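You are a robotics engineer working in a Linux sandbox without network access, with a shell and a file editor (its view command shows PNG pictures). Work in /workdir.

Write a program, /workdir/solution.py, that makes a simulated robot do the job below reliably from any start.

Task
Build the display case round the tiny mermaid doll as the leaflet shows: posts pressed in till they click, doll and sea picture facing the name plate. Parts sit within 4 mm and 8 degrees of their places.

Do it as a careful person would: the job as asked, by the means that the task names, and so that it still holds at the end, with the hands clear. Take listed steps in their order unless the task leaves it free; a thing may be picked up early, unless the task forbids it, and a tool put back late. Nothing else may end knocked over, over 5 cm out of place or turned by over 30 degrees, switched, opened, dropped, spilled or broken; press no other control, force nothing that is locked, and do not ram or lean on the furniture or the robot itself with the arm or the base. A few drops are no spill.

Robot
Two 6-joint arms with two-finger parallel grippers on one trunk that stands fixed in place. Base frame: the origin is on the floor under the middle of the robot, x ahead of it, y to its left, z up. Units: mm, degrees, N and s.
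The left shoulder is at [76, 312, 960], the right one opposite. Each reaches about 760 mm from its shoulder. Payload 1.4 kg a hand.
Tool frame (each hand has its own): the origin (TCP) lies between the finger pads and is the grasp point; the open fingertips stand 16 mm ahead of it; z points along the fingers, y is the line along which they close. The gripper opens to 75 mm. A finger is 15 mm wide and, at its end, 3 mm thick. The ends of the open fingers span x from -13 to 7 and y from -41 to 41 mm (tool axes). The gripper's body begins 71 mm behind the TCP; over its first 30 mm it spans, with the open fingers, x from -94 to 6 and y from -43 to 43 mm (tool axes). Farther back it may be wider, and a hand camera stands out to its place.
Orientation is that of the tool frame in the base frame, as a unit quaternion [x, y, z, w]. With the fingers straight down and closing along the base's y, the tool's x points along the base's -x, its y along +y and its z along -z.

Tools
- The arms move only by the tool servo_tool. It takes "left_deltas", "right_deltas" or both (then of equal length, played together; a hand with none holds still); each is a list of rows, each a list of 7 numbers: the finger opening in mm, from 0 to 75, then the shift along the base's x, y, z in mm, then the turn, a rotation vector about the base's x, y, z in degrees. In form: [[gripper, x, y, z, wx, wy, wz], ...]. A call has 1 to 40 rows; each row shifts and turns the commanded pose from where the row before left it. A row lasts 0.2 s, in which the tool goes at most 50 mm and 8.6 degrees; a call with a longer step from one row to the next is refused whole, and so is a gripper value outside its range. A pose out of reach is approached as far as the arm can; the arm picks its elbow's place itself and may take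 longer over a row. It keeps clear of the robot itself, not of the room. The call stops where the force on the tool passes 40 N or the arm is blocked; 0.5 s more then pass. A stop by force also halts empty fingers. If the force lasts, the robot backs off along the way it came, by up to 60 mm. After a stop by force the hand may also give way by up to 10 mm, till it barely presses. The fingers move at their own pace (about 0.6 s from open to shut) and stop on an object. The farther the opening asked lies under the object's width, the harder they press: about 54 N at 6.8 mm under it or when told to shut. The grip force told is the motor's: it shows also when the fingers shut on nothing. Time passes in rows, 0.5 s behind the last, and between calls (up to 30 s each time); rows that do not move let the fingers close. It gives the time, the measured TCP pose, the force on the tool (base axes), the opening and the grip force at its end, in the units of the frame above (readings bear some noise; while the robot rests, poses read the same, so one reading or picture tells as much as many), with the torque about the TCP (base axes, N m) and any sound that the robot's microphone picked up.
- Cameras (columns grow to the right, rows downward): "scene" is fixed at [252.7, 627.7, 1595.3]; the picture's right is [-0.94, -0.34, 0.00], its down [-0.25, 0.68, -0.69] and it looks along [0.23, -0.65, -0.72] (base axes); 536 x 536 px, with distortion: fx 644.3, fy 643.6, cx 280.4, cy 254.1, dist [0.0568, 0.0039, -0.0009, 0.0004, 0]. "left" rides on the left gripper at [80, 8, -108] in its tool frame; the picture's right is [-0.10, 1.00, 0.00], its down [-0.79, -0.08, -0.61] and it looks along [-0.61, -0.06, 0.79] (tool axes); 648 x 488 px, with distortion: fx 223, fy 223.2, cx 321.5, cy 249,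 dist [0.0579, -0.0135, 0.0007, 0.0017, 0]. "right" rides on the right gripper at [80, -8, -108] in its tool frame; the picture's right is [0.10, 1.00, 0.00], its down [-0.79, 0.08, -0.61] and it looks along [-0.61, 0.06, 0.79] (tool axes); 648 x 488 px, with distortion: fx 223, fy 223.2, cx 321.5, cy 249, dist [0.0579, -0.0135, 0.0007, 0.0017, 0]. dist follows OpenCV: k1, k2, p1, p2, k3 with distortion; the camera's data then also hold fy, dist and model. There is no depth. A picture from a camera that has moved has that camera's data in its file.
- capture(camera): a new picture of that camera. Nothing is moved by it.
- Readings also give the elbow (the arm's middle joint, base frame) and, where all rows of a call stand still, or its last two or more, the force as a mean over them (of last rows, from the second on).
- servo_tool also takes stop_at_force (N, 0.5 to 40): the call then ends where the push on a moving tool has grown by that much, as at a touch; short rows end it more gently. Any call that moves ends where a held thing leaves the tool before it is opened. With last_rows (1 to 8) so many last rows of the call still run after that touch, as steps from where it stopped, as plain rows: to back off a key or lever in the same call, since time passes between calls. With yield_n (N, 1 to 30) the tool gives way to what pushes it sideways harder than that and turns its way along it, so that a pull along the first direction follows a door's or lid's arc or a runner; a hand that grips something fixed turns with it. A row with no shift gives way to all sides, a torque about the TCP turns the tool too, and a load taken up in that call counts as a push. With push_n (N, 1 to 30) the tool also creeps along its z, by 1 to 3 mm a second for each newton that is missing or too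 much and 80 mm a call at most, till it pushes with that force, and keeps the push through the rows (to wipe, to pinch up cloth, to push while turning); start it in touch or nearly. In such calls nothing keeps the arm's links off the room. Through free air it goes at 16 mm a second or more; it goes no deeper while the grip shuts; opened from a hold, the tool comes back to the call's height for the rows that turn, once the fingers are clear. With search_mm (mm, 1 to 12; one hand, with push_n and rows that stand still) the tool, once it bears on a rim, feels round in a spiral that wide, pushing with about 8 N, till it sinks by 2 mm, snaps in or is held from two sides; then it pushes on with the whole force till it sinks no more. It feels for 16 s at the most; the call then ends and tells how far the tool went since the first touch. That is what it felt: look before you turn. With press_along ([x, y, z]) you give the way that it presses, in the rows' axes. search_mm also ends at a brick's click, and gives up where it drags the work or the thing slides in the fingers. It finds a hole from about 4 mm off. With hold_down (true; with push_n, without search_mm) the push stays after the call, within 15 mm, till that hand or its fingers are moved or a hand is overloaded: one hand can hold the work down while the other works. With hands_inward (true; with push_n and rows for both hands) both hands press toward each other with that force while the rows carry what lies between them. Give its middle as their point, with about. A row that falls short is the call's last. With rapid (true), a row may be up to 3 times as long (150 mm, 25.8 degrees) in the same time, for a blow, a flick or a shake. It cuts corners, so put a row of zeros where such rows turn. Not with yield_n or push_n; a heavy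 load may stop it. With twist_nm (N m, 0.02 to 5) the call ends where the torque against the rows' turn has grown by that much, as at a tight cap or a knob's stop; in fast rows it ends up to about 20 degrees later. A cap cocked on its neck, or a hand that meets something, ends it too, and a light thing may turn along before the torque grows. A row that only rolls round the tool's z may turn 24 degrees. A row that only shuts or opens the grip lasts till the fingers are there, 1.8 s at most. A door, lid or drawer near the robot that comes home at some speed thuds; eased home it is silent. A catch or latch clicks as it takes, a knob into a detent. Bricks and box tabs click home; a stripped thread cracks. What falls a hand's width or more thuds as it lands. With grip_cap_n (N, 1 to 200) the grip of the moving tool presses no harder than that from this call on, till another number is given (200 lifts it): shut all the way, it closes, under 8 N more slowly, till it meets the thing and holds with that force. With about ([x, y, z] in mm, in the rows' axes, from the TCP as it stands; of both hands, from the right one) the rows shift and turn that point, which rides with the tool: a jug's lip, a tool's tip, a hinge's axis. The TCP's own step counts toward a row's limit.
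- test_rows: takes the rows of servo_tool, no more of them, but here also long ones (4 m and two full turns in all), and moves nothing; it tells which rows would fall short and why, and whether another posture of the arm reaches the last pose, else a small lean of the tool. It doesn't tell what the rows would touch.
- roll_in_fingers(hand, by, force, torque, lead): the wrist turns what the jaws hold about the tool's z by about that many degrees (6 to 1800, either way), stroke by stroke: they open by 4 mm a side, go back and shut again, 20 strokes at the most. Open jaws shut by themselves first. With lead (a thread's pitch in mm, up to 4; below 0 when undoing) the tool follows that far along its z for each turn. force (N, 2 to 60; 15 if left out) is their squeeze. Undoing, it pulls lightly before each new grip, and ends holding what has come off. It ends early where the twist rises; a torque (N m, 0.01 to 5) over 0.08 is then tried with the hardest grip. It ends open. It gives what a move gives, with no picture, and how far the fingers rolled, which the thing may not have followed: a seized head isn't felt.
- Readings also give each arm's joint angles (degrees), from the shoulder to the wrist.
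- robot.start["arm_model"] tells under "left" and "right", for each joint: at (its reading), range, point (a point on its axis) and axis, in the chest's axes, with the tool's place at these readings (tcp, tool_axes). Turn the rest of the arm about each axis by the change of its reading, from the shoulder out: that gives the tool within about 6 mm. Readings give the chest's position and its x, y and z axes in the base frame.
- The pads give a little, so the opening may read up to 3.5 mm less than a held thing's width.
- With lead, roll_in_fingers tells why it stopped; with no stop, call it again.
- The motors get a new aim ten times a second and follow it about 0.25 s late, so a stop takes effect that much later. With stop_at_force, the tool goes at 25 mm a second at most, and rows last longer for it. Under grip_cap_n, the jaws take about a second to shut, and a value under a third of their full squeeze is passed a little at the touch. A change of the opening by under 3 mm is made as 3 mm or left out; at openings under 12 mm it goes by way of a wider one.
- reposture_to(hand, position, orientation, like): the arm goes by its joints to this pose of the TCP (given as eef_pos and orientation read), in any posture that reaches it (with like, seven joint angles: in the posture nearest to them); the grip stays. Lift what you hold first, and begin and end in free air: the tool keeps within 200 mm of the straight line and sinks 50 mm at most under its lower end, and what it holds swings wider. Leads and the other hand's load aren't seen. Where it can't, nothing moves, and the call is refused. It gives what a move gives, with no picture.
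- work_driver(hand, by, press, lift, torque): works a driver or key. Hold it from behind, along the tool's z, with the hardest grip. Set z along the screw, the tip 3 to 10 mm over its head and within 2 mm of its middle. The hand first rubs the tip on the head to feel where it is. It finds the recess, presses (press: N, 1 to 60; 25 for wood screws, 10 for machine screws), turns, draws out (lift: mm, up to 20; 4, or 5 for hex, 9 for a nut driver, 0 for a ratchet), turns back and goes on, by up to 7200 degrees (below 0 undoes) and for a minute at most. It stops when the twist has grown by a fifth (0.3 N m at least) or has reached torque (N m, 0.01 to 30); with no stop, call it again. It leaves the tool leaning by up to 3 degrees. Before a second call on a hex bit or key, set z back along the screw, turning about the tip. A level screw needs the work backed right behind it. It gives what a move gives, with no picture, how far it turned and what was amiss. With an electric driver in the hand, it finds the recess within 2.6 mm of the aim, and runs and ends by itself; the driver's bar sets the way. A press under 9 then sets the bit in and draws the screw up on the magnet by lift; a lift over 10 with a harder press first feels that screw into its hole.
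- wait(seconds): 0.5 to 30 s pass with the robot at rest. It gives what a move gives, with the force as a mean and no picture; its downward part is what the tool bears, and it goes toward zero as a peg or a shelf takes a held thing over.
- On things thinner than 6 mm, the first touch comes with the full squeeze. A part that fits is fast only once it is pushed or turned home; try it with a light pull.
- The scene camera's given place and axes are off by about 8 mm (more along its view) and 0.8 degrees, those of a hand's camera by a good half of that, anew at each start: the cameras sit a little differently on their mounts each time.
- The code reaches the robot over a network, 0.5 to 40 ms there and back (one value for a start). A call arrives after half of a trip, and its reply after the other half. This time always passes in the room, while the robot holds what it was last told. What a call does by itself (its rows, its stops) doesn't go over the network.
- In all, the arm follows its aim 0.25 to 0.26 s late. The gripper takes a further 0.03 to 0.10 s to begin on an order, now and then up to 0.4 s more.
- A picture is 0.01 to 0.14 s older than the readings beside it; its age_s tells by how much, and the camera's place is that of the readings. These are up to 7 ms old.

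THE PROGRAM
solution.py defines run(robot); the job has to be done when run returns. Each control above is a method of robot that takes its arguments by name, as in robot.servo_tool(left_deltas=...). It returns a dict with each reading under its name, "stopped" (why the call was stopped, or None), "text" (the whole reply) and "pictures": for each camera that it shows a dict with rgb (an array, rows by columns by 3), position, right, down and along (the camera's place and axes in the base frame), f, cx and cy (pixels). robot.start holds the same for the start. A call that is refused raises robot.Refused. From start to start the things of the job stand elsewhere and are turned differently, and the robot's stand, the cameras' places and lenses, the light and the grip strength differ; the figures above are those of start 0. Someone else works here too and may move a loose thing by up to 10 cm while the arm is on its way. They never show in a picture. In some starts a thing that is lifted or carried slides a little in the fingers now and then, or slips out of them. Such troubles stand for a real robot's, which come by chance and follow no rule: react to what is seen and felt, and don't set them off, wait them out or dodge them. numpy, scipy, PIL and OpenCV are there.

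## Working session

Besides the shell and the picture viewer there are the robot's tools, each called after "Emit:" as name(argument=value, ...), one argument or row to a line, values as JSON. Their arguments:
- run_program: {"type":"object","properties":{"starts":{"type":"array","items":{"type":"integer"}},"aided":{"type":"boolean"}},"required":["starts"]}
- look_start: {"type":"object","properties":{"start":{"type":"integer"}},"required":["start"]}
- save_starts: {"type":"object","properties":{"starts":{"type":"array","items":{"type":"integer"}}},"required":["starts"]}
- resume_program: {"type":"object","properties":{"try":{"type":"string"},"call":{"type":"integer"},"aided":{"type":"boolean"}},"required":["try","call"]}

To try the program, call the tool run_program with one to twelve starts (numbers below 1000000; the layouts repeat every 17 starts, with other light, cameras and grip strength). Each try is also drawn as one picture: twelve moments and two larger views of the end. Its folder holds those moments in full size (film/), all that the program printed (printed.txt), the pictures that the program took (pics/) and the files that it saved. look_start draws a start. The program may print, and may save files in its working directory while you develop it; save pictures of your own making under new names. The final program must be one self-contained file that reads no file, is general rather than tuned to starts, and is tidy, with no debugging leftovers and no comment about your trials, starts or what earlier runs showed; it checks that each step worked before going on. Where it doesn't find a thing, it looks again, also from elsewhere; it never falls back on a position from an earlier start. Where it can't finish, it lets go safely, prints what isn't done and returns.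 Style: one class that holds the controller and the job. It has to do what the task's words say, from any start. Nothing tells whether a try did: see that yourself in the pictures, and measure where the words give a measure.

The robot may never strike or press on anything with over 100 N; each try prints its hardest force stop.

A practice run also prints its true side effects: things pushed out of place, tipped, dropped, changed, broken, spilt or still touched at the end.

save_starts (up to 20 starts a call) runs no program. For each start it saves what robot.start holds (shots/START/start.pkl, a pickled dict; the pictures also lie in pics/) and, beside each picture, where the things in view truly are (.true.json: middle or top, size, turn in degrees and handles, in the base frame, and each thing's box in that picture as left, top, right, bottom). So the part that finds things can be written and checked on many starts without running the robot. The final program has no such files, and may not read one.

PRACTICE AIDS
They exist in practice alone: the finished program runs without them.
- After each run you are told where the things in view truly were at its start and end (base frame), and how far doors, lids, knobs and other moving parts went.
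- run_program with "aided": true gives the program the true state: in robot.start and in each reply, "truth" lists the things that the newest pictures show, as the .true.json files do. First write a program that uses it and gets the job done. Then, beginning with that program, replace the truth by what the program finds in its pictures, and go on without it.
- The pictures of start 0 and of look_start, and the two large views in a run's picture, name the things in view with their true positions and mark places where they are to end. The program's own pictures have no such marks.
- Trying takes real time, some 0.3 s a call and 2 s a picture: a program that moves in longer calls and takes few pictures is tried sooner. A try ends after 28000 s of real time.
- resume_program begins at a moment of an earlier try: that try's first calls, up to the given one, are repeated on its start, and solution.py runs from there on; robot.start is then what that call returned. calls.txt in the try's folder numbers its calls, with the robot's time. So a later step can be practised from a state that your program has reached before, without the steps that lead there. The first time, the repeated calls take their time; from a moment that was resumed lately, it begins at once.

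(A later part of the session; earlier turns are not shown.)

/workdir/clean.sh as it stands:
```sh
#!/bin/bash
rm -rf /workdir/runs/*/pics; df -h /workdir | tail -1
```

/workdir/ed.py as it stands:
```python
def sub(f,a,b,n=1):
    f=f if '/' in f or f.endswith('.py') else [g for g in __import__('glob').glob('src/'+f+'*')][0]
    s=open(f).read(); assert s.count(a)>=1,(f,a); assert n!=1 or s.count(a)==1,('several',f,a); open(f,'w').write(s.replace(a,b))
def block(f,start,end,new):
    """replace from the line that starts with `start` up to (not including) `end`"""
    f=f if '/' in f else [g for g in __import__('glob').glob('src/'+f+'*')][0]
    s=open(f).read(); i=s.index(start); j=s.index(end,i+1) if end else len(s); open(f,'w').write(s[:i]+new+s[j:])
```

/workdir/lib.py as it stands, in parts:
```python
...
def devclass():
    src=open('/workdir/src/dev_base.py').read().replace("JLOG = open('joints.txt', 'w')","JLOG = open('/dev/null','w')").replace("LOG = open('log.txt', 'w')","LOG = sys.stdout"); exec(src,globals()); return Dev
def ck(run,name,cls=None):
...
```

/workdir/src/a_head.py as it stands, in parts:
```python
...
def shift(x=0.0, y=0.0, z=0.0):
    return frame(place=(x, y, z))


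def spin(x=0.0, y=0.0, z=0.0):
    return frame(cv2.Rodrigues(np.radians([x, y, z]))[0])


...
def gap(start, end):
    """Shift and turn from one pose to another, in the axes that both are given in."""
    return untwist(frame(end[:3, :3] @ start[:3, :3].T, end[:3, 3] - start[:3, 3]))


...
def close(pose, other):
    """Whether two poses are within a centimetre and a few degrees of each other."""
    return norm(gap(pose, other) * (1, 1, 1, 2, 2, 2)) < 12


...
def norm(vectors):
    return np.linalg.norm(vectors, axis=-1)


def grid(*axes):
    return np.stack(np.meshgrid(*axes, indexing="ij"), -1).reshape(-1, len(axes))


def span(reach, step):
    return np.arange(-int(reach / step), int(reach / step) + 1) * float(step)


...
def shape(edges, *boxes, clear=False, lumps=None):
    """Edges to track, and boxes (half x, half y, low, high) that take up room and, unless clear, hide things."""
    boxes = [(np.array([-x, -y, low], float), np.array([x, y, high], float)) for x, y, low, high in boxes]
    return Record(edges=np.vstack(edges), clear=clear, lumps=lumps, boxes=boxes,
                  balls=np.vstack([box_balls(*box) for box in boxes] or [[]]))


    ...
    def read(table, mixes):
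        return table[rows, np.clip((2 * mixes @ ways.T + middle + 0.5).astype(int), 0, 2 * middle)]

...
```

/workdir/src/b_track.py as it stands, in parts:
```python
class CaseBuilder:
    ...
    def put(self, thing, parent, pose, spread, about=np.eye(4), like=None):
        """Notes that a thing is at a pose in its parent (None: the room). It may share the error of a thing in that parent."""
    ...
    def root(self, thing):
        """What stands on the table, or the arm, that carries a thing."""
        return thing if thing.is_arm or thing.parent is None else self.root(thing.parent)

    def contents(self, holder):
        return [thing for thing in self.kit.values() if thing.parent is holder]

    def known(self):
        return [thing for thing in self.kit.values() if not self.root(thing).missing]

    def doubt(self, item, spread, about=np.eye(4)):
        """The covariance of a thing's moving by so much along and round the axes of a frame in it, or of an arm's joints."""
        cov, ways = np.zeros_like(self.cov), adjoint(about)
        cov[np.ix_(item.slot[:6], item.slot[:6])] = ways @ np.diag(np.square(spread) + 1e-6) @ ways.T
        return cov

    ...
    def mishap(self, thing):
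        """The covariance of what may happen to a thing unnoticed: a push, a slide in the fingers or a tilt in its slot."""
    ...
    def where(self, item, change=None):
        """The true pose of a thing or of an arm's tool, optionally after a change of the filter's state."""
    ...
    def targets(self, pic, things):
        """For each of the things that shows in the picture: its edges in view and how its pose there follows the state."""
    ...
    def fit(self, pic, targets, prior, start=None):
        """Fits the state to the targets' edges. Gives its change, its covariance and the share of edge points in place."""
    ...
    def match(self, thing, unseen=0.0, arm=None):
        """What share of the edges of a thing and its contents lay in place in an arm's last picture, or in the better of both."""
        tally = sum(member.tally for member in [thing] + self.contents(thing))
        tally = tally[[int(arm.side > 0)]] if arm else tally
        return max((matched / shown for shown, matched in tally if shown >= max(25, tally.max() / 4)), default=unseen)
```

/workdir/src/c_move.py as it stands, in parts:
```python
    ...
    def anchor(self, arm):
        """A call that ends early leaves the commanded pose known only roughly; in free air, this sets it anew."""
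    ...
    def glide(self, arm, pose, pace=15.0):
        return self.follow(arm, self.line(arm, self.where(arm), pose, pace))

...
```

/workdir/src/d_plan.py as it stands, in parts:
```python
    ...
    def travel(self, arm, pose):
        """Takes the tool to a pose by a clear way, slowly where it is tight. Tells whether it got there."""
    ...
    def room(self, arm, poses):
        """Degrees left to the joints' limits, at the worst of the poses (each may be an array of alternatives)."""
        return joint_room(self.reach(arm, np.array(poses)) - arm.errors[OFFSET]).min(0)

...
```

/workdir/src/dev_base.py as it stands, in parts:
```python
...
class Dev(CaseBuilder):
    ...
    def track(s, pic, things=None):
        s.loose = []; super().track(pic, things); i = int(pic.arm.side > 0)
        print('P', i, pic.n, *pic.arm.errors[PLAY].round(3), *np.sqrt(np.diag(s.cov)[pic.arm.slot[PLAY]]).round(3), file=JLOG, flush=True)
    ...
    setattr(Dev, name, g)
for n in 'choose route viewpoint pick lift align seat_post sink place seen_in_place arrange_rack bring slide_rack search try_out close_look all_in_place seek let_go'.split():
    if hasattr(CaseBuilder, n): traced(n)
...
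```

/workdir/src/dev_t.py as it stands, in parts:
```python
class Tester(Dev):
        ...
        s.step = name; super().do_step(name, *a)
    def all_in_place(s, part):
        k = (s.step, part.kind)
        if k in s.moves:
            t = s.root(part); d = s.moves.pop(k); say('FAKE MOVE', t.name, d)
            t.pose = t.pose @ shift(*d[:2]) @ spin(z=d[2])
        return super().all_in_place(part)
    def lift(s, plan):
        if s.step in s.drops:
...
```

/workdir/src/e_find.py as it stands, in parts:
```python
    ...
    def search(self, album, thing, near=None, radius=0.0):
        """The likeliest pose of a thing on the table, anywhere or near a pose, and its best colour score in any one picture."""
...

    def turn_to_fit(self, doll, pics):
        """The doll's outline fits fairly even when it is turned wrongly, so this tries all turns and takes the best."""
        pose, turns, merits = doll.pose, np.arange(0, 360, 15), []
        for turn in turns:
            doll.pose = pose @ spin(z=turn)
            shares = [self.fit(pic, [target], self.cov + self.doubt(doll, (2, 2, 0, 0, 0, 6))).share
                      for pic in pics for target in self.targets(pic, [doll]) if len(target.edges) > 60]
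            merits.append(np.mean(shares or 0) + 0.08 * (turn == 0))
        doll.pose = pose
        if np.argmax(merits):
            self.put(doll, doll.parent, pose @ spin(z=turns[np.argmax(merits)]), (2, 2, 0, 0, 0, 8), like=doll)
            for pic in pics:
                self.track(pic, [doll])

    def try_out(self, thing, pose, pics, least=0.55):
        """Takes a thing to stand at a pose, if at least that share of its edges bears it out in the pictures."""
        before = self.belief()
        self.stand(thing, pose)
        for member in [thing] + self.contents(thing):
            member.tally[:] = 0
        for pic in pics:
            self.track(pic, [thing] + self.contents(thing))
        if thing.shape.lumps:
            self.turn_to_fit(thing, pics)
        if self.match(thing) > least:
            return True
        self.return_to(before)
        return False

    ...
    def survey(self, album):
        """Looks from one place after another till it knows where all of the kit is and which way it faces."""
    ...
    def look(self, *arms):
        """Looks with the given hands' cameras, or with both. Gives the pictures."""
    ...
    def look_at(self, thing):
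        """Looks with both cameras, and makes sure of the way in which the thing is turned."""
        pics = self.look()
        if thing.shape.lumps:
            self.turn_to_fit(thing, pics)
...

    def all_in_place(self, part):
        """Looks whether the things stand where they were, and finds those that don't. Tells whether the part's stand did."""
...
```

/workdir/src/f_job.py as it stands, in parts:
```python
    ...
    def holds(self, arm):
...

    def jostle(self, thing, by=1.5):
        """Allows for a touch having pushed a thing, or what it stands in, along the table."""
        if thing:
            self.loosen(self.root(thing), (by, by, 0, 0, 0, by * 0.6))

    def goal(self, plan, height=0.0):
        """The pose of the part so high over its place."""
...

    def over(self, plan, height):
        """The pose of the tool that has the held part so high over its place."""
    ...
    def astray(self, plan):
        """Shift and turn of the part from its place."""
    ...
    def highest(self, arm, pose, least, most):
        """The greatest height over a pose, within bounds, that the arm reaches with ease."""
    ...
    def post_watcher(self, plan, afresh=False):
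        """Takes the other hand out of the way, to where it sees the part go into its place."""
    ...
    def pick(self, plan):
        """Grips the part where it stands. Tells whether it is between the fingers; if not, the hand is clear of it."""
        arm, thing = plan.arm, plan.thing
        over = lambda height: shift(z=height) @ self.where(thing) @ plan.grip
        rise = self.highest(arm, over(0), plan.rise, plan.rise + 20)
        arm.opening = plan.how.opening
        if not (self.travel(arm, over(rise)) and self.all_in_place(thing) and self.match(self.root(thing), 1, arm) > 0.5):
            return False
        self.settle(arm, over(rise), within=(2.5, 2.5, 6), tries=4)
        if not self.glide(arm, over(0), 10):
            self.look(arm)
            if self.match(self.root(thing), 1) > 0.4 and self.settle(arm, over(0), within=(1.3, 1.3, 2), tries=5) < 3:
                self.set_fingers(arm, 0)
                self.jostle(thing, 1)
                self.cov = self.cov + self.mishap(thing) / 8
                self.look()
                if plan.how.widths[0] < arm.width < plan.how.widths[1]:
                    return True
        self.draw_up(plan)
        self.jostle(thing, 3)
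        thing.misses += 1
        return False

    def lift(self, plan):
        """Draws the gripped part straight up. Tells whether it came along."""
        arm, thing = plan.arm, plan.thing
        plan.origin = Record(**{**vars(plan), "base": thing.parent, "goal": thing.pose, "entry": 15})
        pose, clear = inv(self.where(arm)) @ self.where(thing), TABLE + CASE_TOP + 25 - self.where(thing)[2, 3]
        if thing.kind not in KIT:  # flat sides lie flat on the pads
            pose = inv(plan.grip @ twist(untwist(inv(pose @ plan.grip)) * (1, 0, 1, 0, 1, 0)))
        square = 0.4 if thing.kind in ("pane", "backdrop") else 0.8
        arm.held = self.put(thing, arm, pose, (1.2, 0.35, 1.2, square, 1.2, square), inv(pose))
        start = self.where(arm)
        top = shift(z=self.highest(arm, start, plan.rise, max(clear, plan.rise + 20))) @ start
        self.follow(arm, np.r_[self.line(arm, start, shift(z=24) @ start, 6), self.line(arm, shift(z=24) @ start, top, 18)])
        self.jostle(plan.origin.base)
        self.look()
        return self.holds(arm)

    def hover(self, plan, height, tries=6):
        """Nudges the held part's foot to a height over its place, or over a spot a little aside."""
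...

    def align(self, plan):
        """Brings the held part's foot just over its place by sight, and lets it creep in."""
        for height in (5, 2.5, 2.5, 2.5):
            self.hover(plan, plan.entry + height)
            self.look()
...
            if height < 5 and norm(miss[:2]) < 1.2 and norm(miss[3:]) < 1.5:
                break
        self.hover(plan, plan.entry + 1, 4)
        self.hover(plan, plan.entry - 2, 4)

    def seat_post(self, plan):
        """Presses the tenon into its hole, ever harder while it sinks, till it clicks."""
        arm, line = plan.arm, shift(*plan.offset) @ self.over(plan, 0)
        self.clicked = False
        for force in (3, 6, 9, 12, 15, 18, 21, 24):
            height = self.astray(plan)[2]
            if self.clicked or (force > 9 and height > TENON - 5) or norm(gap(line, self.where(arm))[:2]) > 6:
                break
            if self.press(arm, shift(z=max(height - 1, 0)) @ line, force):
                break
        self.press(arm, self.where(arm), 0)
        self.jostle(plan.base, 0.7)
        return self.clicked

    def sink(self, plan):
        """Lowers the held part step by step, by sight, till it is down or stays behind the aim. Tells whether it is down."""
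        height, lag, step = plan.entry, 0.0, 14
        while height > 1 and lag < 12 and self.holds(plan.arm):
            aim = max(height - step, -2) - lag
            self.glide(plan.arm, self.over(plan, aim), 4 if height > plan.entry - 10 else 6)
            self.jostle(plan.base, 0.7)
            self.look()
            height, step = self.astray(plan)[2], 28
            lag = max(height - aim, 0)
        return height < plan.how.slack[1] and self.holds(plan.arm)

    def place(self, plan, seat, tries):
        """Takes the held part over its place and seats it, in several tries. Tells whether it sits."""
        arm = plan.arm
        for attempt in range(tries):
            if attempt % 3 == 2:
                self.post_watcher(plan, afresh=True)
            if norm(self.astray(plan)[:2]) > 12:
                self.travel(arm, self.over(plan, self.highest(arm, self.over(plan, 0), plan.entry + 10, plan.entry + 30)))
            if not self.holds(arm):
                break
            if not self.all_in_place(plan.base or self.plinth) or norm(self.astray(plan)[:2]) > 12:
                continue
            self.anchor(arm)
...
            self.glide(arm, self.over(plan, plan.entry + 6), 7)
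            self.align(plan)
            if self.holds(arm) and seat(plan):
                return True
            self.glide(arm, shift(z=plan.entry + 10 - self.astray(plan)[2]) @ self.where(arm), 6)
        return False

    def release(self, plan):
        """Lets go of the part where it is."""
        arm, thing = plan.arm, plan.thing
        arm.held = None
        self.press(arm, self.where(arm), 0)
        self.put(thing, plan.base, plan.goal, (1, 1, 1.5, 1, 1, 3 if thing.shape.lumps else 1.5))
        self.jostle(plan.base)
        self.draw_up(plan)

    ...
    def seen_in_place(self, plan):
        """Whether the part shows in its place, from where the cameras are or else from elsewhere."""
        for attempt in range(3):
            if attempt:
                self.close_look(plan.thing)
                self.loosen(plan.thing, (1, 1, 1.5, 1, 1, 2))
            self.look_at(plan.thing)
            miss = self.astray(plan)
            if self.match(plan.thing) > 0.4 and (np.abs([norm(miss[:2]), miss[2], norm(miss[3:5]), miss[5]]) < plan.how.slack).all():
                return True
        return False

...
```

```bash
cd /workdir; ./clean.sh; python3 sm.py 026 | cut -c1-200
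```

```text
/dev/vda        252G  8.2G   74G  11% /
## runs/026_start24
??? [left hand out of reach, approached as far as the arm can: row 18] ????c??c??c??c?
left back post 114.2:  <MOVE block (44, 0, 0)> ooopoo?mpPSV
right back post 183.1: LPL <MOVE plinth (-30, 40, 15)> oo?mSV
sea backdrop 250.0:  <MOVE rack (0, 45, 0)> ooL?LmpPLLLSLV
doll 323.7:  <MOVE doll (50, -60, 70)> oo?mpP <DROP 20> oLooLooLo [stopped in row 2 (left hand): the arm was blocked; the commanded] oooo [stopped in row 2 (left hand): the arm was blocked; the comman
   TRUE MOVE tiny mermaid doll [376.0, 118.0, 792.0] -102.0 -> [394.0, 114.0, 766.0] -99.0 94
   ooV
left front post 442.0: oooooP <DROP 5> oooooooooooosoooooLooooosoLooo [left hand out of reach, approached as far as the arm can: row 1 (]  [left hand out of reach, approached as far as the arm can: ro
   TRUE MOVE case plinth [399.0, 117.0, 741.0] -99.0 -> [405.0, 111.0, 741.0] -100.0 0
   
   TRUE MOVE sea backdrop [449.0, 108.0, 808.0] -99.0 -> [455.0, 102.0, 808.0] -100.0 0
   
   TRUE MOVE tiny mermaid doll [394.0, 115.0, 766.0] -99.0 -> [403.0, 58.0, 766.0] 164.0 92
   oLo?ooo?co?oo? [right hand out of reach, approached as far as the arm can: row 13]  [right hand out of reach, approached as far as the arm can: row 1] c [right hand out of reach, approached as far 
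   END 979.1 4
   
   VERDICT FAIL doll[ -1.1   3.  -28.5]y44t94 left front post[ -1.7  12.2 -43. ]y37t90 right front post[51.4 39.5  0. ]y-8t0 left pane[  6.5  79.3 -17.5]y89t0 right pane[  6.5 179.3 -17.5]y89t0 front 
   
## runs/026_start29
??????????c??c??c??cL?
left back post 94.5:  <MOVE block (44, 0, 0)> oo?mpLPLLSLV
right back post 162.3: LPL <MOVE plinth (-30, 40, 15)> oo?mLsSV
sea backdrop 242.2: ------LLPLLLLLLR <MOVE rack (0, 45, 0)> oLo??c?LmpL?LLPLLLSV
doll 387.8:  <MOVE doll (50, -60, 70)> oLo?ompP <DROP 20> ools [heard: thud, thud] 
   TRUE MOVE tiny mermaid doll [223.0, -121.0, 288.0] 59.0 -> [307.0, -131.0, 14.0] -178.0 94
   L?????????L?
   END 558.1 3
   
   VERDICT FAIL doll unseen left front post[ 0.6 99.9  0. ]y1t0 right front post[-0.1 99.4  0. ]y1t0 left pane[-19.5 118.  -17.5]y-85t5 right pane[-19.5 218.  -17.5]y-85t5 front pane[-163.1   -7.2  -1
   
## runs/026_start36
??? [left hand out of reach, approached as far as the arm can: row 18] ????c??c??c??c?
left back post 87.8:  <MOVE block (44, 0, 0)> ooopoo?mpLPLLSV
right back post 165.6: LP <MOVE plinth (-30, 40, 15)> ooL?mSV
sea backdrop 213.7:  <MOVE rack (0, 45, 0)> oLo?mpPSV
doll 266.3:  <MOVE doll (50, -60, 70)> oLo?mpP <DROP 20> ools??????????
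   END 442.4 3
   
   VERDICT FAIL doll[176.1 -17.9 -50.5]y-40t94 left front post[ -0.2 100.    0. ]y0t0 right front post[  0.  100.2   0. ]y0t0 left pane[  3.4 118.1 -17.5]y86t0 right pane[  3.4 218.1 -17.5]y86t0 front
   
```

```bash
cd /workdir && python3 - <<'EOF'
import glob,re,collections
import numpy as np
R=collections.defaultdict(list)
for d in sorted(glob.glob('runs/02[2-5]*')):
    try: L=open(d+'/log.txt').read().split('\n')
    except: continue
    name=None
    for i,l in enumerate(L):
        if l.startswith('choose') and '-> [' in l: name=re.search(r'-> \[(.*?) (left|right)',l)[1]
        if l.startswith('pick(') and 'True' in l:
            pass
        for key in ('all_in_place(plinth','lift() -> True','align'):
            if l.startswith(key):
                T=[x for x in L[max(i-14,0):i] if x.startswith('  track')][-2:]
                if key[0]=='a' and key[1]=='l' and key[2]=='l' and L[i-1].startswith(('search','try')): continue
                if name is None: continue
                # the name of the last chosen plan that was picked
                v=[int(m[1]) for x in T for m in [re.search(' '+name.replace(' ','')+r':(\d+)',x)] if m]
                R[name.split()[0],key[:5]].append((max(v) if v else -1,d[5:]))
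for k,v in sorted(R.items()):
    a=np.array([x[0] for x in v]); print(k,len(a),'unseen',(a<0).sum(),np.percentile(a[a>=0],[2,10,50]).round(),[x for x in sorted(v) if x[0]>=0][:3])
EOF
```

```text
('backdrop', 'align') 31 unseen 0 [84. 88. 96.] [(83, '025_start27'), (84, '022_start38'), (88, '023_start28')]
('backdrop', 'all_i') 32 unseen 0 [80. 86. 94.] [(76, '025_start27'), (82, '025_start27'), (86, '022_start25')]
('backdrop', 'lift(') 17 unseen 0 [81. 87. 95.] [(80, '022_start25'), (82, '022_start38'), (90, '023_start34')]
('doll', 'align') 22 unseen 0 [76. 79. 85.] [(76, '023_start31'), (77, '022_start38'), (79, '025_start27')]
('doll', 'all_i') 22 unseen 0 [70. 76. 80.] [(69, '025_start33'), (71, '022_start38'), (76, '022_start25')]
('doll', 'lift(') 17 unseen 0 [69. 74. 77.] [(67, '023_start29'), (73, '025_start33'), (74, '022_start25')]
('lid', 'align') 22 unseen 0 [79. 83. 90.] [(79, '022_start38'), (80, '025_start24'), (83, '022_start22')]
('lid', 'all_i') 22 unseen 0 [80. 82. 90.] [(78, '022_start38'), (82, '022_start25'), (82, '025_start24')]
('lid', 'lift(') 15 unseen 0 [73. 79. 90.] [(71, '022_start38'), (79, '022_start25'), (79, '023_start31')]
('pane', 'align') 130 unseen 0 [71. 75. 81.] [(69, '023_start37'), (70, '025_start24'), (70, '025_start36')]
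('pane', 'all_i') 122 unseen 0 [71. 75. 81.] [(66, '023_start37'), (68, '023_start37'), (70, '023_start28')]
('pane', 'lift(') 53 unseen 0 [51. 63. 79.] [(44, '023_start28'), (51, '023_start28'), (60, '022_start25')]
('post', 'align') 90 unseen 0 [78. 85. 92.] [(68, '022_start38'), (74, '022_start38'), (79, '023_start36')]
('post', 'all_i') 89 unseen 0 [79. 85. 95.] [(75, '025_start27'), (75, '025_start36'), (80, '022_start38')]
('post', 'lift(') 68 unseen 0 [73. 81. 92.] [(63, '022_start25'), (72, '025_start27'), (75, '022_start38')]
```

```bash
cd /workdir && python3 - <<'EOF'
import glob,re,collections
import numpy as np
R=collections.defaultdict(list)
for d in sorted(glob.glob('runs/02[2-5]*')):
    try: L=open(d+'/log.txt').read().split('\n')
    except: continue
    name=None
    for i,l in enumerate(L):
        if l.startswith('choose') and '-> [' in l: name=re.search(r'-> \[(.*?) (left|right)',l)[1]
        if l.startswith('pick(') and 'True' in l: held=name
        if l.startswith('seen_in_place'):
            T=[x for x in L[max(i-14,0):i] if x.startswith('  track')][-2:]
            v=[int(m[1]) for x in T for m in [re.search(' '+held.replace(' ','')+r':(\d+)',x)] if m]
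            R[held.split()[0]].append((max(v) if v else -1,d[5:],'True' in l))
for k,v in sorted(R.items()):
    a=np.array([x[0] for x in v]); print(k,len(a),'unseen',(a<0).sum(),np.percentile(a[a>=0],[2,10,50]).round(),[x for x in sorted(v) if x[0]>=0][:4], sum(not x[2] for x in v))
EOF
awk '/FAKE DROP 20/{f=1} f' runs/026_start24/log.txt | grep -v '^   #\|^route\|^viewp' | cut -c1-170 | sed 's/ lid:[0-9]*//; s/ rack:.*backdrop:[0-9]*//' | head -24
```

```text
backdrop 17 unseen 0 [72. 82. 92.] [(68, '025_start27', True), (79, '022_start25', True), (84, '022_start38', True), (85, '025_start30', True)] 0
doll 17 unseen 0 [78. 81. 86.] [(77, '025_start27', True), (79, '022_start38', True), (83, '022_start18', True), (83, '023_start28', True)] 0
lid 15 unseen 0 [83. 86. 91.] [(83, '023_start34', True), (84, '022_start25', True), (88, '025_start36', True), (89, '025_start26', True)] 0
pane 51 unseen 0 [ 84.  92. 100.] [(59, '023_start34', False), (84, '025_start24', True), (89, '023_start37', True), (90, '022_start18', True)] 1
post 68 unseen 0 [85. 89. 95.] [(80, '025_start36', True), (85, '023_start28', True), (85, '025_start30', True), (87, '023_start36', True)] 0
FAKE DROP 20
  track l100 plinth:97 doll:36 block:94 post0:96 post1:98 post3:94 LOOSE:all  OFF doll[-0. -0. 19.]y-0t1
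  track r101 plinth:84 doll:47  OFF doll[-0. -0. 19.]y-0t1
lift() -> True cpu1 astray [136.8 -65.7   3.2  -0.3   0.6 -48.5]
  track l102 plinth:92 doll:42 rack:92 block:93 post0:98 post1:91 post2:88 post3:98 pane0:70 pane1:89 pane2:81 LOOSE:pane 0[0 0 0 1 0 0]  OFF doll[ 0.  1. 19.]y0t
  track r103 plinth:83 doll:40  OFF doll[ 0.  1. 19.]y0t3
all_in_place(plinth) -> True cpu0 
  track l104 plinth:92 doll:38 rack:92 block:93 post0:95 post1:93 post2:95 post3:98 pane0:61 pane1:86 pane2:81 LOOSE:all  OFF doll[ 5.  0. 19.]y1t5
  track r105 plinth:78  OFF doll[ 5.  0. 19.]y1t5
TEXT stopped in row 2 (left hand): the arm was blocked; the commanded pose is now the measured one stopped in row 2 (left hand): the arm was blocked; the commanded pose i
  track l106 plinth:87 doll:37 rack:91 block:93 post0:96 post1:93 post2:91 post3:98 pane0:51 pane1:83 pane2:86  OFF doll[18. -1. 16.]y1t22
  track r107 plinth:70  OFF doll[18. -1. 16.]y0t22
  track l108 plinth:84 doll:38 rack:90 block:91 post0:96 post1:92 post2:96 post3:97 pane0:54 pane1:87 pane2:83  OFF doll[17. -1. 16.]y1t21
  track r109 plinth:73  OFF doll[17. -1. 16.]y1t21
TEXT stopped in row 2 (left hand): the arm was blocked; the commanded pose is now the measured one stopped in row 2 (left hand): the arm was blocked; the commanded pose i
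  track l110 plinth:86 doll:33 rack:90 block:90 post0:96 post1:89 post2:92 post3:97 pane0:55 pane1:83 pane2:82  OFF doll[17. -2. 16.]y2t21
  track r111 plinth:68  OFF doll[17. -2. 16.]y2t21
TEXT stopped in row 2 (left hand): the arm was blocked; the commanded pose is now the measured one stopped in row 2 (left hand): the arm was blocked; the commanded pose i
align() -> None cpu2 astray [ 2.3 23.5 18.6  4.9 -0.9 -0.5]
  track l112 plinth:86 doll:39 rack:92 block:91 post0:99 post1:90 post2:95 post3:99 pane0:58 pane1:78 pane2:85  OFF doll[21. -3. 14.]y2t28
  track r113 plinth:67  OFF doll[21. -3. 14.]y2t28
sink() -> False cpu1 astray [ 1.9 29.2 15.3  5.3 -0.5 -0.3]
  track l114 plinth:90 doll:40 rack:88 block:93 post0:98 post1:91 post2:90 post3:96 pane0:72 pane1:87 pane2:85 LOOSE:all  OFF doll[22. -3. 10.]y1t35
  track r115 plinth:75 doll:55  OFF doll[20. -3. 11.]y1t35
```

```bash
cd /workdir && cat > e.py <<'EOF'
from ed import *
block('e_find','    def turn_to_fit','    def try_out','''    def refit(self, thing, poses, doubt, pics):
        """Tries other poses of a thing, each within a doubt, and takes one that fits the pictures clearly better."""
        poses, merits = [thing.pose] + poses, []
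        for thing.pose in poses:
            shares = [self.fit(pic, [target], self.cov + doubt).share
                      for pic in pics for target in self.targets(pic, [thing]) if len(target.edges) > 50]
            merits.append(np.mean(shares or 0) + 0.08 * (not merits))
        thing.pose = poses[0]
        if np.argmax(merits):
            self.put(thing, thing.parent, poses[np.argmax(merits)], np.zeros(6), like=thing)
            self.cov = self.cov + doubt
            for pic in pics:
                self.track(pic, [thing])

    def check_turn(self, thing, pics):
        """The doll's outline fits fairly even when it is turned wrongly, so all its turns are tried."""
        if thing.kind == "doll":
            self.refit(thing, [thing.pose @ spin(z=turn) for turn in range(15, 360, 15)], self.doubt(thing, (2, 2, 0, 0, 0, 6)), pics)

    def seen_in_hand(self, arm, *lookers):
        """Looks, and tells whether the held part shows in the fingers, where it was or where it has slid or swung to."""
        thing, pics = arm.held, self.look(*lookers)
        if self.holds(arm) and self.match(thing) < 0.62:
            down = -self.where(arm)[2, :3] * (1, 0, 1)
            poses = [shift(*slide * down) @ spin(y=swing) @ thing.pose for slide, swing in grid(np.arange(-8, 33, 8), span(30, 10))]
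            self.refit(thing, poses, self.mishap(thing), pics)
        return self.holds(arm) and self.match(thing) > 0.55

''')
sub('e_find','''        if thing.shape.lumps:
            self.turn_to_fit(thing, pics)
        if self.match(thing) > least:''','''        self.check_turn(thing, pics)
        if self.match(thing) > least:''')
sub('e_find','''        if thing.shape.lumps:
            self.turn_to_fit(thing, pics)
        return pics''','''        self.check_turn(thing, pics)
        return pics''')
sub('e_find','def seen_in_hand(self, arm, *lookers)','def seen_in_hand(self, arm)')
sub('e_find','self.look(*lookers)','self.look()')
sub('f_job','''        self.jostle(plan.origin.base)
        self.look()
        return self.holds(arm)
''','''        self.jostle(plan.origin.base)
        self.seen_in_hand(arm)
        return self.holds(arm)
''')
block('f_job','    def align','    def seat_post','''    def align(self, plan):
        """Brings the held part's foot just over its place by sight, and lets it creep in. Tells whether it kept it in sight."""
        for height in (5, 2.5, 2.5, 2.5):
            self.hover(plan, plan.entry + height)
            if not self.seen_in_hand(plan.arm):
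                return False
            miss = gap(shift(*plan.offset) @ self.goal(plan), self.where(plan.thing))
            if height < 5 and norm(miss[:2]) < 1.2 and norm(miss[3:]) < 1.5:
                break
        if norm(miss[:2]) > 5:
            return False
        self.hover(plan, plan.entry + 1, 4)
        self.hover(plan, plan.entry - 2, 4)
        return self.holds(plan.arm)

''')
block('f_job','    def sink','    def release','''    def sink(self, plan):
        """Lowers the held part step by step, by sight, till it is down or stays behind the aim. Tells whether it is down."""
        height, lag, step = plan.entry, 0.0, 14
        while height > 1 and lag < 12 and self.holds(plan.arm):
            aim = max(height - step, -2) - lag
            if self.glide(plan.arm, self.over(plan, aim), 4 if height > plan.entry - 10 else 6):
                return False
            self.jostle(plan.base, 0.7)
            self.look()
            height, step = self.astray(plan)[2], 28
            lag = max(height - aim, 0)
        return height < plan.how.slack[1] and self.holds(plan.arm)

    def place(self, plan, seat, tries):
        """Takes the held part over its place and seats it, in several tries. Tells whether it sits."""
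        arm, ready = plan.arm, True
        for attempt in range(tries):
            if not self.holds(arm) or self.room(arm, [self.over(plan, 0), self.over(plan, plan.entry + 6)]) < -1:
                break
            if attempt % 3 == 2 or not ready:
                self.post_watcher(plan, afresh=True)
            if norm(self.astray(plan)[:2]) > 12 or self.astray(plan)[2] < plan.entry + 2:
                self.travel(arm, self.over(plan, self.highest(arm, self.over(plan, 0), plan.entry + 10, plan.entry + 30)))
            ready = self.seen_in_hand(arm)
            if not (ready and self.all_in_place(plan.base or self.plinth, self.last_look)) or norm(self.astray(plan)[:2]) > 12:
                continue
            self.anchor(arm)
            plan.offset = self.random.uniform(-1, 1, 2) * np.clip(0.15 * (attempt - 2), 0, 1)
            self.glide(arm, self.over(plan, plan.entry + 6), 7)
            if self.align(plan) and seat(plan):
                return True
            self.glide(arm, shift(z=max(plan.entry + 10 - self.astray(plan)[2], 0)) @ self.where(arm), 6)
        return False

''')
EOF
python3 e.py; grep -n "look_at\|all_in_place\|seen_in_hand" src/[a-y]_*.py
```

```text
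src/e_find.py:75:    def seen_in_hand(self, arm):
src/e_find.py:226:    def look_at(self, thing):
src/e_find.py:232:    def all_in_place(self, part):
src/e_find.py:235:        was, pics = self.where(needed), self.look_at(needed)
src/f_job.py:57:        if not (self.travel(arm, over(rise)) and self.all_in_place(thing) and self.match(self.root(thing), 1, arm) > 0.5):
src/f_job.py:87:        self.seen_in_hand(arm)
src/f_job.py:98:            if not self.seen_in_hand(plan.arm):
src/f_job.py:146:            ready = self.seen_in_hand(arm)
src/f_job.py:147:            if not (ready and self.all_in_place(plan.base or self.plinth, self.last_look)) or norm(self.astray(plan)[:2]) > 12:
src/f_job.py:181:                self.look_at(thing)
src/f_job.py:196:            self.look_at(plan.thing)
```

```bash
cd /workdir && cat > e.py <<'EOF'
from ed import *
block('e_find','    def seen_in_hand','    def try_out','')
block('e_find','    def look_at',None,'''    def look_at(self, thing):
        """Looks with both cameras, and seeks a thing where it may have got to: slid or swung in the fingers, or turned."""
        pics, carrier = self.look(), self.root(thing)
        if not carrier.is_arm:
            self.check_turn(thing, pics)
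        elif self.holds(carrier) and self.match(thing) < 0.62:
            down = -self.where(carrier)[2, :3] * (1, 0, 1)
            poses = [shift(*slide * down) @ spin(y=swing) @ thing.pose for slide, swing in grid(np.arange(-8, 33, 8), span(30, 10))]
            self.refit(thing, poses, self.mishap(thing), pics)
        return pics

    def find_moved(self, needed, pics):
        """Finds the things that no longer stand where they did. Tells whether the needed one showed in these pictures."""
        for thing in self.known():
            of_use = thing.kind not in ("rack", "block") or self.contents(thing)
            match = self.match(thing, thing is not needed)
            if thing.parent is None and of_use and match < (0.68 if thing is needed else 0.4):
                pose, score = self.search(pics, thing, thing.pose, 125)
                if not (score > 0.35 and self.try_out(thing, pose, pics, max(match + 0.1, 0.6))):
                    thing.missing = thing is needed and match < 0.5
        if needed.missing:
            self.survey(pics)
            return False
        return True
''')
sub('f_job','''        if not (self.travel(arm, over(rise)) and self.all_in_place(thing) and self.match(self.root(thing), 1, arm) > 0.5):
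            return False
''','''        if not (self.travel(arm, above) and self.find_moved(stand, self.look_at(thing))):
            return False
        if not (close(above, over(rise)) and self.match(stand, 1, arm) > 0.5):
            return False
''')
sub('f_job','''        arm.opening = plan.how.opening
        if not (self.travel(arm, above)''','''        above, stand, arm.opening = over(rise), self.root(thing), plan.how.opening
        if not (self.travel(arm, above)''')
sub('f_job','if self.match(self.root(thing), 1) > 0.4 and','if self.match(stand, 1) > 0.4 and')
sub('f_job','        self.seen_in_hand(arm)\n        return self.holds(arm)','        self.look_at(thing)\n        return self.holds(arm)')
sub('f_job','''            if not self.seen_in_hand(plan.arm):
                return False
''','''            self.look_at(plan.thing)
            if not self.in_hand(plan):
                return False
''')
sub('f_job',' or self.astray(plan)[2] < plan.entry + 2:',':')
sub('f_job','''            ready = self.seen_in_hand(arm)
            if not (ready and self.all_in_place(plan.base or self.plinth, self.last_look)) or norm(self.astray(plan)[:2]) > 12:
''','''            pics = self.look_at(plan.thing)
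            ready = self.in_hand(plan) and self.find_moved(plan.base or self.plinth, pics)
            if not ready or norm(self.astray(plan)[:2]) > 12:
''')
sub('f_job','''    def jostle''','''    def in_hand(self, plan):
        """Whether the part is between the fingers and showed there in the last look."""
        return self.holds(plan.arm) and self.match(plan.thing) > 0.55

    def jostle''')
sub('f_job','if self.match(plan.thing) > 0.4 and (np.abs','if self.match(plan.thing) > 0.6 and (np.abs')
sub('dev_base','all_in_place seek let_go','find_moved seek let_go refit')
sub('dev_t','''    def all_in_place(s, part):
        k = (s.step, part.kind)
        if k in s.moves:
            t = s.root(part);''','''    def look_at(s, part):
        k = (s.step, 'plinth' if s.root(part).is_arm and s.astray_xy(part) else part.kind)
        if k in s.moves:
            t = s.plinth if k[1] == 'plinth' else s.root(part);''')
sub('dev_t','        return super().all_in_place(part)\n','''        return super().look_at(part)
    def astray_xy(s, part): return norm(gap(s.where(part), s.where(s.plinth))[:2]) < 90
''')
EOF
python3 e.py; sed -i "s/all_in_place/find_moved/" sm.py; ./mk2.sh src/dev_base.py
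```

```text
(no output)
```

Emit:
run_program(
  starts=[28,32,39,40,41,42],
  aided=true,
)

```text
start 28: the program ran to its end; ended at 741 s after 602 calls; force stops 0; side effects: none; picture: runs/027_start28/film.png
truly, at the start (base frame, mm): case plinth middle [398.0, 117.0, 741.0], turned -99.0 degrees; sea backdrop middle [583.0, 244.0, 791.0], turned -94.0 degrees; clear pane middle [538.0, 246.0, 791.0], turned -94.0 degrees; clear pane middle [494.0, 249.0, 791.0], turned -94.0 degrees; clear pane middle [449.0, 252.0, 791.0], turned -94.0 degrees; tiny mermaid doll middle [324.0, 0.0, 778.0], turned -65.0 degrees; case lid middle [576.0, -6.0, 749.0], turned -99.0 degrees; grooved post middle [409.0, -1.0, 800.0], turned -106.0 degrees; grooved post middle [463.0, -16.0, 800.0], turned -106.0 degrees; grooved post middle [397.0, -43.0, 800.0], turned -106.0 degrees; grooved post middle [451.0, -58.0, 800.0], turned -106.0 degrees; slotted block middle [516.0, 248.0, 740.0], turned -94.0 degrees; post block middle [430.0, -29.0, 739.0], turned -106.0 degrees; closed laptop middle [514.0, 499.0, 738.0], turned -9.0 degrees; pencil case middle [690.0, -758.0, 892.0], turned -124.0 degrees
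truly, at the end (base frame, mm): case plinth middle [399.0, 117.0, 741.0], turned -99.0 degrees; sea backdrop middle [447.0, 108.0, 808.0], turned -99.0 degrees; clear pane middle [406.0, 167.0, 808.0], turned -9.0 degrees; clear pane middle [391.0, 68.0, 808.0], turned 171.0 degrees; clear pane middle [423.0, 253.0, 791.0], turned -93.0 degrees; tiny mermaid doll middle [399.0, 116.0, 794.0], turned -99.0 degrees; case lid middle [576.0, -6.0, 749.0], turned -99.0 degrees; grooved post middle [440.0, 60.0, 804.0], turned -99.0 degrees; grooved post middle [341.0, 75.0, 804.0], turned -99.0 degrees; grooved post middle [456.0, 158.0, 804.0], turned -9.0 degrees; grooved post middle [357.0, 174.0, 804.0], turned -98.0 degrees; photo printer middle [544.0, 593.0, 783.0], turned -9.0 degrees; closed laptop middle [514.0, 499.0, 738.0], turned -9.0 degrees
Stopped: the front pane won't go into its place. Not done: front pane, lid.
VERDICT FAIL sea backdrop[ 1.4 -1.2 -0.5]y0t0 front pane[49.6 49.8 -0.5]y-90t0 lid[  93.8  194.1 -131.5]y0t0

start 32: the program ran to its end; ended at 814 s after 689 calls; force stops 0; side effects: none; picture: runs/027_start32/film.png
truly, at the start (base frame, mm): case plinth middle [436.0, 80.0, 741.0], turned -101.0 degrees; sea backdrop middle [566.0, 238.0, 791.0], turned -94.0 degrees; clear pane middle [521.0, 242.0, 791.0], turned -94.0 degrees; clear pane middle [476.0, 245.0, 791.0], turned -94.0 degrees; clear pane middle [431.0, 248.0, 791.0], turned -94.0 degrees; tiny mermaid doll middle [346.0, -78.0, 778.0], turned 128.0 degrees; case lid middle [612.0, -42.0, 749.0], turned -99.0 degrees; grooved post middle [436.0, -33.0, 800.0], turned -97.0 degrees; grooved post middle [492.0, -40.0, 800.0], turned -97.0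 degrees; grooved post middle [430.0, -76.0, 800.0], turned -97.0 degrees; grooved post middle [486.0, -83.0, 800.0], turned -97.0 degrees; closed laptop middle [550.0, 464.0, 738.0], turned -9.0 degrees; photo printer middle [579.0, 557.0, 783.0], turned -9.0 degrees; slotted block middle [498.0, 243.0, 740.0], turned -94.0 degrees
truly, at the end (base frame, mm): case plinth middle [436.0, 80.0, 741.0], turned -101.0 degrees; sea backdrop middle [486.0, 70.0, 808.0], turned -101.0 degrees; clear pane middle [446.0, 129.0, 808.0], turned 169.0 degrees; clear pane middle [387.0, 89.0, 808.0], turned -101.0 degrees; tiny mermaid doll middle [437.0, 79.0, 794.0], turned -101.0 degrees; case lid middle [437.0, 80.0, 880.0], turned -101.0 degrees; grooved post middle [495.0, 119.0, 804.0], turned -11.0 degrees; grooved post middle [378.0, 40.0, 804.0], turned -10.0 degrees; grooved post middle [397.0, 138.0, 804.0], turned -101.0 degrees; photo printer middle [579.0, 557.0, 783.0], turned -9.0 degrees; closed laptop middle [550.0, 464.0, 738.0], turned -9.0 degrees
The display case is built.
VERDICT PASS

start 39: the program ran to its end; ended at 752 s after 654 calls; force stops 0; side effects: none; picture: runs/027_start39/film.png
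truly, at the start (base frame, mm): case plinth middle [434.0, 11.0, 741.0], turned -99.0 degrees; sea backdrop middle [539.0, 147.0, 791.0], turned -99.0 degrees; clear pane middle [494.0, 154.0, 791.0], turned -99.0 degrees; clear pane middle [450.0, 161.0, 791.0], turned -99.0 degrees; clear pane middle [406.0, 168.0, 791.0], turned -99.0 degrees; tiny mermaid doll middle [609.0, 84.0, 778.0], turned -170.0 degrees; case lid middle [612.0, -113.0, 749.0], turned -99.0 degrees; grooved post middle [440.0, -90.0, 800.0], turned -94.0 degrees; grooved post middle [496.0, -94.0, 800.0], turned -94.0 degrees; grooved post middle [437.0, -134.0, 800.0], turned -94.0 degrees; grooved post middle [493.0, -138.0, 800.0], turned -94.0 degrees; post block middle [466.0, -114.0, 739.0], turned -94.0 degrees; slotted block middle [472.0, 158.0, 740.0], turned -99.0 degrees; closed laptop middle [550.0, 393.0, 738.0], turned -9.0 degrees
truly, at the end (base frame, mm): case plinth middle [434.0, 11.0, 741.0], turned -99.0 degrees; sea backdrop middle [483.0, 2.0, 808.0], turned -99.0 degrees; clear pane middle [441.0, 60.0, 808.0], turned -9.0 degrees; tiny mermaid doll middle [434.0, 11.0, 794.0], turned -99.0 degrees; case lid middle [435.0, 11.0, 880.0], turned -99.0 degrees; grooved post middle [377.0, -31.0, 804.0], turned -99.0 degrees; grooved post middle [491.0, 52.0, 804.0], turned -97.0 degrees; grooved post middle [392.0, 68.0, 804.0], turned -99.0 degrees; photo printer middle [579.0, 487.0, 783.0], turned -9.0 degrees; closed laptop middle [550.0, 393.0, 738.0], turned -9.0 degrees
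The display case is built.
VERDICT PASS

start 40: the program ran to its end; ended at 751 s after 437 calls; force stops 0; side effects: none; picture: runs/027_start40/film.png
truly, at the start (base frame, mm): case plinth middle [434.0, 152.0, 741.0], turned -99.0 degrees; sea backdrop middle [559.0, 307.0, 791.0], turned -86.0 degrees; clear pane middle [514.0, 303.0, 791.0], turned -86.0 degrees; clear pane middle [469.0, 300.0, 791.0], turned -86.0 degrees; clear pane middle [424.0, 297.0, 791.0], turned -86.0 degrees; tiny mermaid doll middle [363.0, 37.0, 778.0], turned -63.0 degrees; case lid middle [612.0, 29.0, 749.0], turned -99.0 degrees; grooved post middle [438.0, 38.0, 800.0], turned -99.0 degrees; grooved post middle [493.0, 29.0, 800.0], turned -99.0 degrees; grooved post middle [431.0, -5.0, 800.0], turned -99.0 degrees; grooved post middle [486.0, -14.0, 800.0], turned -99.0 degrees; slotted block middle [491.0, 302.0, 740.0], turned -86.0 degrees; post block middle [462.0, 12.0, 739.0], turned -99.0 degrees
truly, at the end (base frame, mm): case plinth middle [434.0, 152.0, 741.0], turned -99.0 degrees; sea backdrop middle [483.0, 144.0, 808.0], turned -99.0 degrees; clear pane middle [457.0, 310.0, 791.0], turned -87.0 degrees; clear pane middle [412.0, 307.0, 791.0], turned -87.0 degrees; clear pane middle [370.0, 306.0, 791.0], turned -87.0 degrees; tiny mermaid doll middle [433.0, 152.0, 794.0], turned -99.0 degrees; case lid middle [612.0, 29.0, 749.0], turned -99.0 degrees; grooved post middle [475.0, 95.0, 804.0], turned -100.0 degrees; grooved post middle [392.0, 209.0, 804.0], turned -8.0 degrees; grooved post middle [491.0, 194.0, 804.0], turned -9.0 degrees; grooved post middle [377.0, 111.0, 804.0], turned -99.0 degrees; slotted block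 middle [434.0, 309.0, 740.0], turned -87.0 degrees; closed laptop middle [550.0, 534.0, 738.0], turned -9.0 degrees; photo printer middle [579.0, 628.0, 783.0], turned -9.0 degrees
Stopped: I can't make out the rack. Not done: left pane, right pane, front pane, lid.
VERDICT FAIL left pane[ -2.  109.7 -17.5]y-78t0 right pane[-46.  199.7 -17.5]y-78t0 front pane[-142.1  -37.3  -17.5]y12t5 lid[  93.6  195.  -131.5]y0t0

start 41: the program ran to its end; ended at 628 s after 518 calls; force stops 0; side effects: none; picture: runs/027_start41/film.png
truly, at the start (base frame, mm): case plinth middle [398.0, 117.0, 741.0], turned -99.0 degrees; sea backdrop middle [560.0, 272.0, 791.0], turned -90.0 degrees; clear pane middle [515.0, 272.0, 791.0], turned -90.0 degrees; clear pane middle [470.0, 272.0, 791.0], turned -90.0 degrees; clear pane middle [425.0, 272.0, 791.0], turned -90.0 degrees; tiny mermaid doll middle [312.0, -9.0, 778.0], turned -148.0 degrees; case lid middle [576.0, -7.0, 749.0], turned -99.0 degrees; grooved post middle [403.0, 3.0, 800.0], turned -99.0 degrees; grooved post middle [458.0, -6.0, 800.0], turned -99.0 degrees; grooved post middle [396.0, -41.0, 800.0], turned -99.0 degrees; grooved post middle [451.0, -49.0, 800.0], turned -99.0 degrees; photo printer middle [544.0, 593.0, 783.0], turned -9.0 degrees; closed laptop middle [514.0, 499.0, 738.0], turned -9.0 degrees; slotted block middle [493.0, 272.0, 740.0], turned -90.0 degrees; pencil case middle [690.0, -758.0, 892.0], turned -124.0 degrees
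truly, at the end (base frame, mm): case plinth middle [399.0, 117.0, 741.0], turned -99.0 degrees; sea backdrop middle [448.0, 109.0, 808.0], turned -99.0 degrees; clear pane middle [407.0, 166.0, 808.0], turned -9.0 degrees; clear pane middle [350.0, 125.0, 808.0], turned -99.0 degrees; tiny mermaid doll middle [399.0, 117.0, 794.0], turned -100.0 degrees; case lid middle [399.0, 117.0, 880.0], turned -99.0 degrees; grooved post middle [341.0, 75.0, 804.0], turned -99.0 degrees; grooved post middle [456.0, 158.0, 804.0], turned -9.0 degrees; grooved post middle [357.0, 174.0, 804.0], turned -8.0 degrees; photo printer middle [544.0, 593.0, 783.0], turned -9.0 degrees; closed laptop middle [514.0, 499.0, 738.0], turned -9.0 degrees; slotted block middle [493.0, 272.0, 740.0], turned -90.0 degrees
The display case is built.
VERDICT PASS

start 42: the program ran to its end; ended at 842 s after 756 calls; force stops 0; side effects: none; picture: runs/027_start42/film.png
truly, at the start (base frame, mm): case plinth middle [434.0, 82.0, 741.0], turned -99.0 degrees; sea backdrop middle [605.0, 235.0, 791.0], turned -93.0 degrees; clear pane middle [560.0, 237.0, 791.0], turned -93.0 degrees; clear pane middle [515.0, 239.0, 791.0], turned -93.0 degrees; clear pane middle [470.0, 241.0, 791.0], turned -93.0 degrees; tiny mermaid doll middle [367.0, -35.0, 778.0], turned -57.0 degrees; case lid middle [612.0, -42.0, 749.0], turned -99.0 degrees; grooved post middle [438.0, -32.0, 800.0], turned -99.0 degrees; grooved post middle [493.0, -41.0, 800.0], turned -99.0 degrees; grooved post middle [431.0, -76.0, 800.0], turned -99.0 degrees; grooved post middle [486.0, -85.0, 800.0], turned -99.0 degrees; photo printer middle [579.0, 558.0, 783.0], turned -9.0 degrees;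 closed laptop middle [550.0, 464.0, 738.0], turned -9.0 degrees; slotted block middle [537.0, 238.0, 740.0], turned -93.0 degrees
truly, at the end (base frame, mm): case plinth middle [434.0, 82.0, 741.0], turned -99.0 degrees; sea backdrop middle [484.0, 74.0, 808.0], turned -99.0 degrees; clear pane middle [441.0, 131.0, 808.0], turned -9.0 degrees; clear pane middle [426.0, 33.0, 808.0], turned -9.0 degrees; clear pane middle [384.0, 90.0, 808.0], turned -99.0 degrees; case lid middle [434.0, 83.0, 880.0], turned -99.0 degrees; grooved post middle [377.0, 40.0, 804.0], turned -9.0 degrees; grooved post middle [475.0, 24.0, 804.0], turned -98.0 degrees; grooved post middle [392.0, 139.0, 804.0], turned -99.0 degrees; photo printer middle [579.0, 558.0, 783.0], turned -9.0 degrees; closed laptop middle [550.0, 464.0, 738.0], turned -9.0 degrees
The display case is built.
VERDICT PASS
```

```bash
cd /workdir; ./clean.sh; python3 sm.py 027 | tr -d 'oL' | cut -c1-200 | grep -v ': PSV$\|^ *$'
```

```text
/dev/vda        252G  9.0G   73G  11% /
## runs/027_start28
??? [left hand ut f reach, apprached as far as the arm can: rw 18] ???????c??c??c??c?
sea backdrp 227.0: -----PR?pPSV
left frnt pst 387.0: PsSV
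right frnt pst 480.4: ?PSV
left pane 544.0: ?PSV
frnt pane 665.7: ?PRpppppppp
   END 740.5 8
   VERDICT FAI sea backdrp[ 1.4 -1.2 -0.5]y0t0 frnt pane[49.6 49.8 -0.5]y-90t0 lid[  93.8  194.1 -131.5]y0t0
## runs/027_start32
??? [left hand ut f reach, apprached as far as the arm can: rw 18] ????c??c??c??c?
left back pst 101.6: PssSV
right back pst 216.7: PsSV
sea backdrp 283.2: PRPSV
left frnt pst 424.4: PsSV
right pane 623.1: ?PSV
frnt pane 673.2: PRPSV
lid 750.0: P?SV
   END 814.1 10
   VERDICT PASS
## runs/027_start39
??????c??c??c??c?
left back pst 97.5: PsSV
sea backdrp 223.3: PRPSV
frnt pane 612.9: PRPSV
lid 689.3: P?SV
   END 751.9 10
   VERDICT PASS
## runs/027_start40
??????????c??c??c??c?
right back pst 165.2: ?PsSV
sea backdrp 234.2: -?PR?PScV
right frnt pst 453.9: ?PSV
left pane 502.9: ??c??c??c??c??c??c??c??c??c??c??c??c?
   END 750.9 6
   VERDICT FAI left pane[ -2.  109.7 -17.5]y-78t0 right pane[-46.  199.7 -17.5]y-78t0 frnt pane[-142.1  -37.3  -17.5]y12t5 lid[  93.6  195.  -131.5]y0t0
## runs/027_start41
???????c??c??c??c?
lid 560.1: P?SV
   END 627.5 10
   VERDICT PASS
## runs/027_start42
??? [left hand ut f reach, apprached as far as the arm can: rw 18] ????c??c??c??c?
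left back pst 95.0: PssSV
sea backdrp 267.0: -----PRPSV
dll 358.6: PsSV
left frnt pst 425.0: PsSV
right frnt pst 513.5: PsSV
left pane 586.7: ?PSV
right pane 641.5: ?PSV
frnt pane 705.1: PRPSV
lid 783.7: P?SV
   END 841.7 10
   VERDICT PASS
```

```bash
cd /workdir && awk '/^===== front pane/{f=1} f' runs/027_start28/log.txt | grep -v '^   #\|^route\|^viewp' | sed 's/ lid:[0-9]*//; s/ post[0-9]:[0-9]*//g; s/ doll:[0-9]*//; s/ block:[0-9]*//; s/ cpu[0-9]*//' | cut -c1-170 | sed -n 1,42p
```

```text
===== front pane 665.7
choose((pane 0),plinth,[  0. -50.  22.]y0) -> [pane 0 left az-0 ln30 x0 z98 rooms [22. 18.] clear 20 worth -5.2] 
choose((pane 0),None,[443.1 252.4 734.8]y-95) -> [pane 0 left az-0 ln30 x32 z69 rooms [25. 28.] clear 12 worth -6.6] 
  track l216 plinth:76 rack:88 pane0:48 pane1:100 pane2:17 backdrop:56 
  track r217  
search((pic216,pic217),rack,[423.4 259.1 730. ]y-96,125) -> ([423.9 259.5 730. ]y-96,0.52) 
  track l216 rack:92 pane0:52 
  track r217  
try_out(rack,[423.9 259.5 730. ]y-96,(pic216,pic217),0.76) -> False 
find_moved(rack,(pic216,pic217)) -> True 
  track l218 plinth:82 rack:67 pane0:42 
  track l219 plinth:80 rack:77 pane0:74 LOOSE:rack[1 1 0 0 0 0] 
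  track r220  
pick() -> True astray [ -5.7 -87.3   0.4   0.3  -0.   -1.3]
  track l221 plinth:74 rack:51 pane0:70 LOOSE:plinth[-2 -1  0  0  0  0] 
  track r222  
  track l223 plinth:77 rack:72 pane0:67 
  track r224  
  track l225 plinth:64 rack:74 pane0:65 
  track r226  
  track l227 plinth:82 rack:71 pane0:71 LOOSE:pane 0[0 0 0 1 0 0] 
  track r228  
  track l229 plinth:83 rack:73 pane0:12 
  track r230  
  track l231 plinth:84 rack:74 pane0:2 
  track r232  
  track l233 plinth:72 rack:76 pane0:27 pane1:36 pane2:36 
  track r234  
slide_rack([510.2 246.5 730. ]y-95) -> True 
arrange_rack((pane 0),[  0. -50.  22.]y0) -> True 
choose((pane 0),plinth,[  0. -50.  22.]y0) -> [pane 0 left az-0 ln30 x0 z98 rooms [23. 18.] clear 20 worth -5.0] 
  track l235 plinth:71 rack:75 pane0:31 pane1:33 
  track r236 plinth:79 rack:75 pane0:69 pane1:73 pane2:92 backdrop:100 
find_moved(rack,(pic235,pic236)) -> True 
pick() -> False astray [-140.9   58.1  -17.2    3.1   -0.     5.3]
bring() -> False astray [-140.9   58.1  -17.2    3.1   -0.     5.3]
choose((pane 0),plinth,[  0. -50.  22.]y0) -> [pane 0 left az-0 ln30 x0 z98 rooms [22. 18.] clear 20 worth -5.1] 
arrange_rack((pane 0),[  0. -50.  22.]y0) -> True 
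choose((pane 0),plinth,[  0. -50.  22.]y0) -> [pane 0 left az-0 ln30 x0 z98 rooms [23. 18.] clear 20 worth -5.0] 
  track l237 plinth:72 rack:67 pane0:29 pane1:25 
  track r238 plinth:82 rack:72 pane0:89 pane1:73 pane2:96 backdrop:97 
find_moved(rack,(pic237,pic238)) -> True 
```

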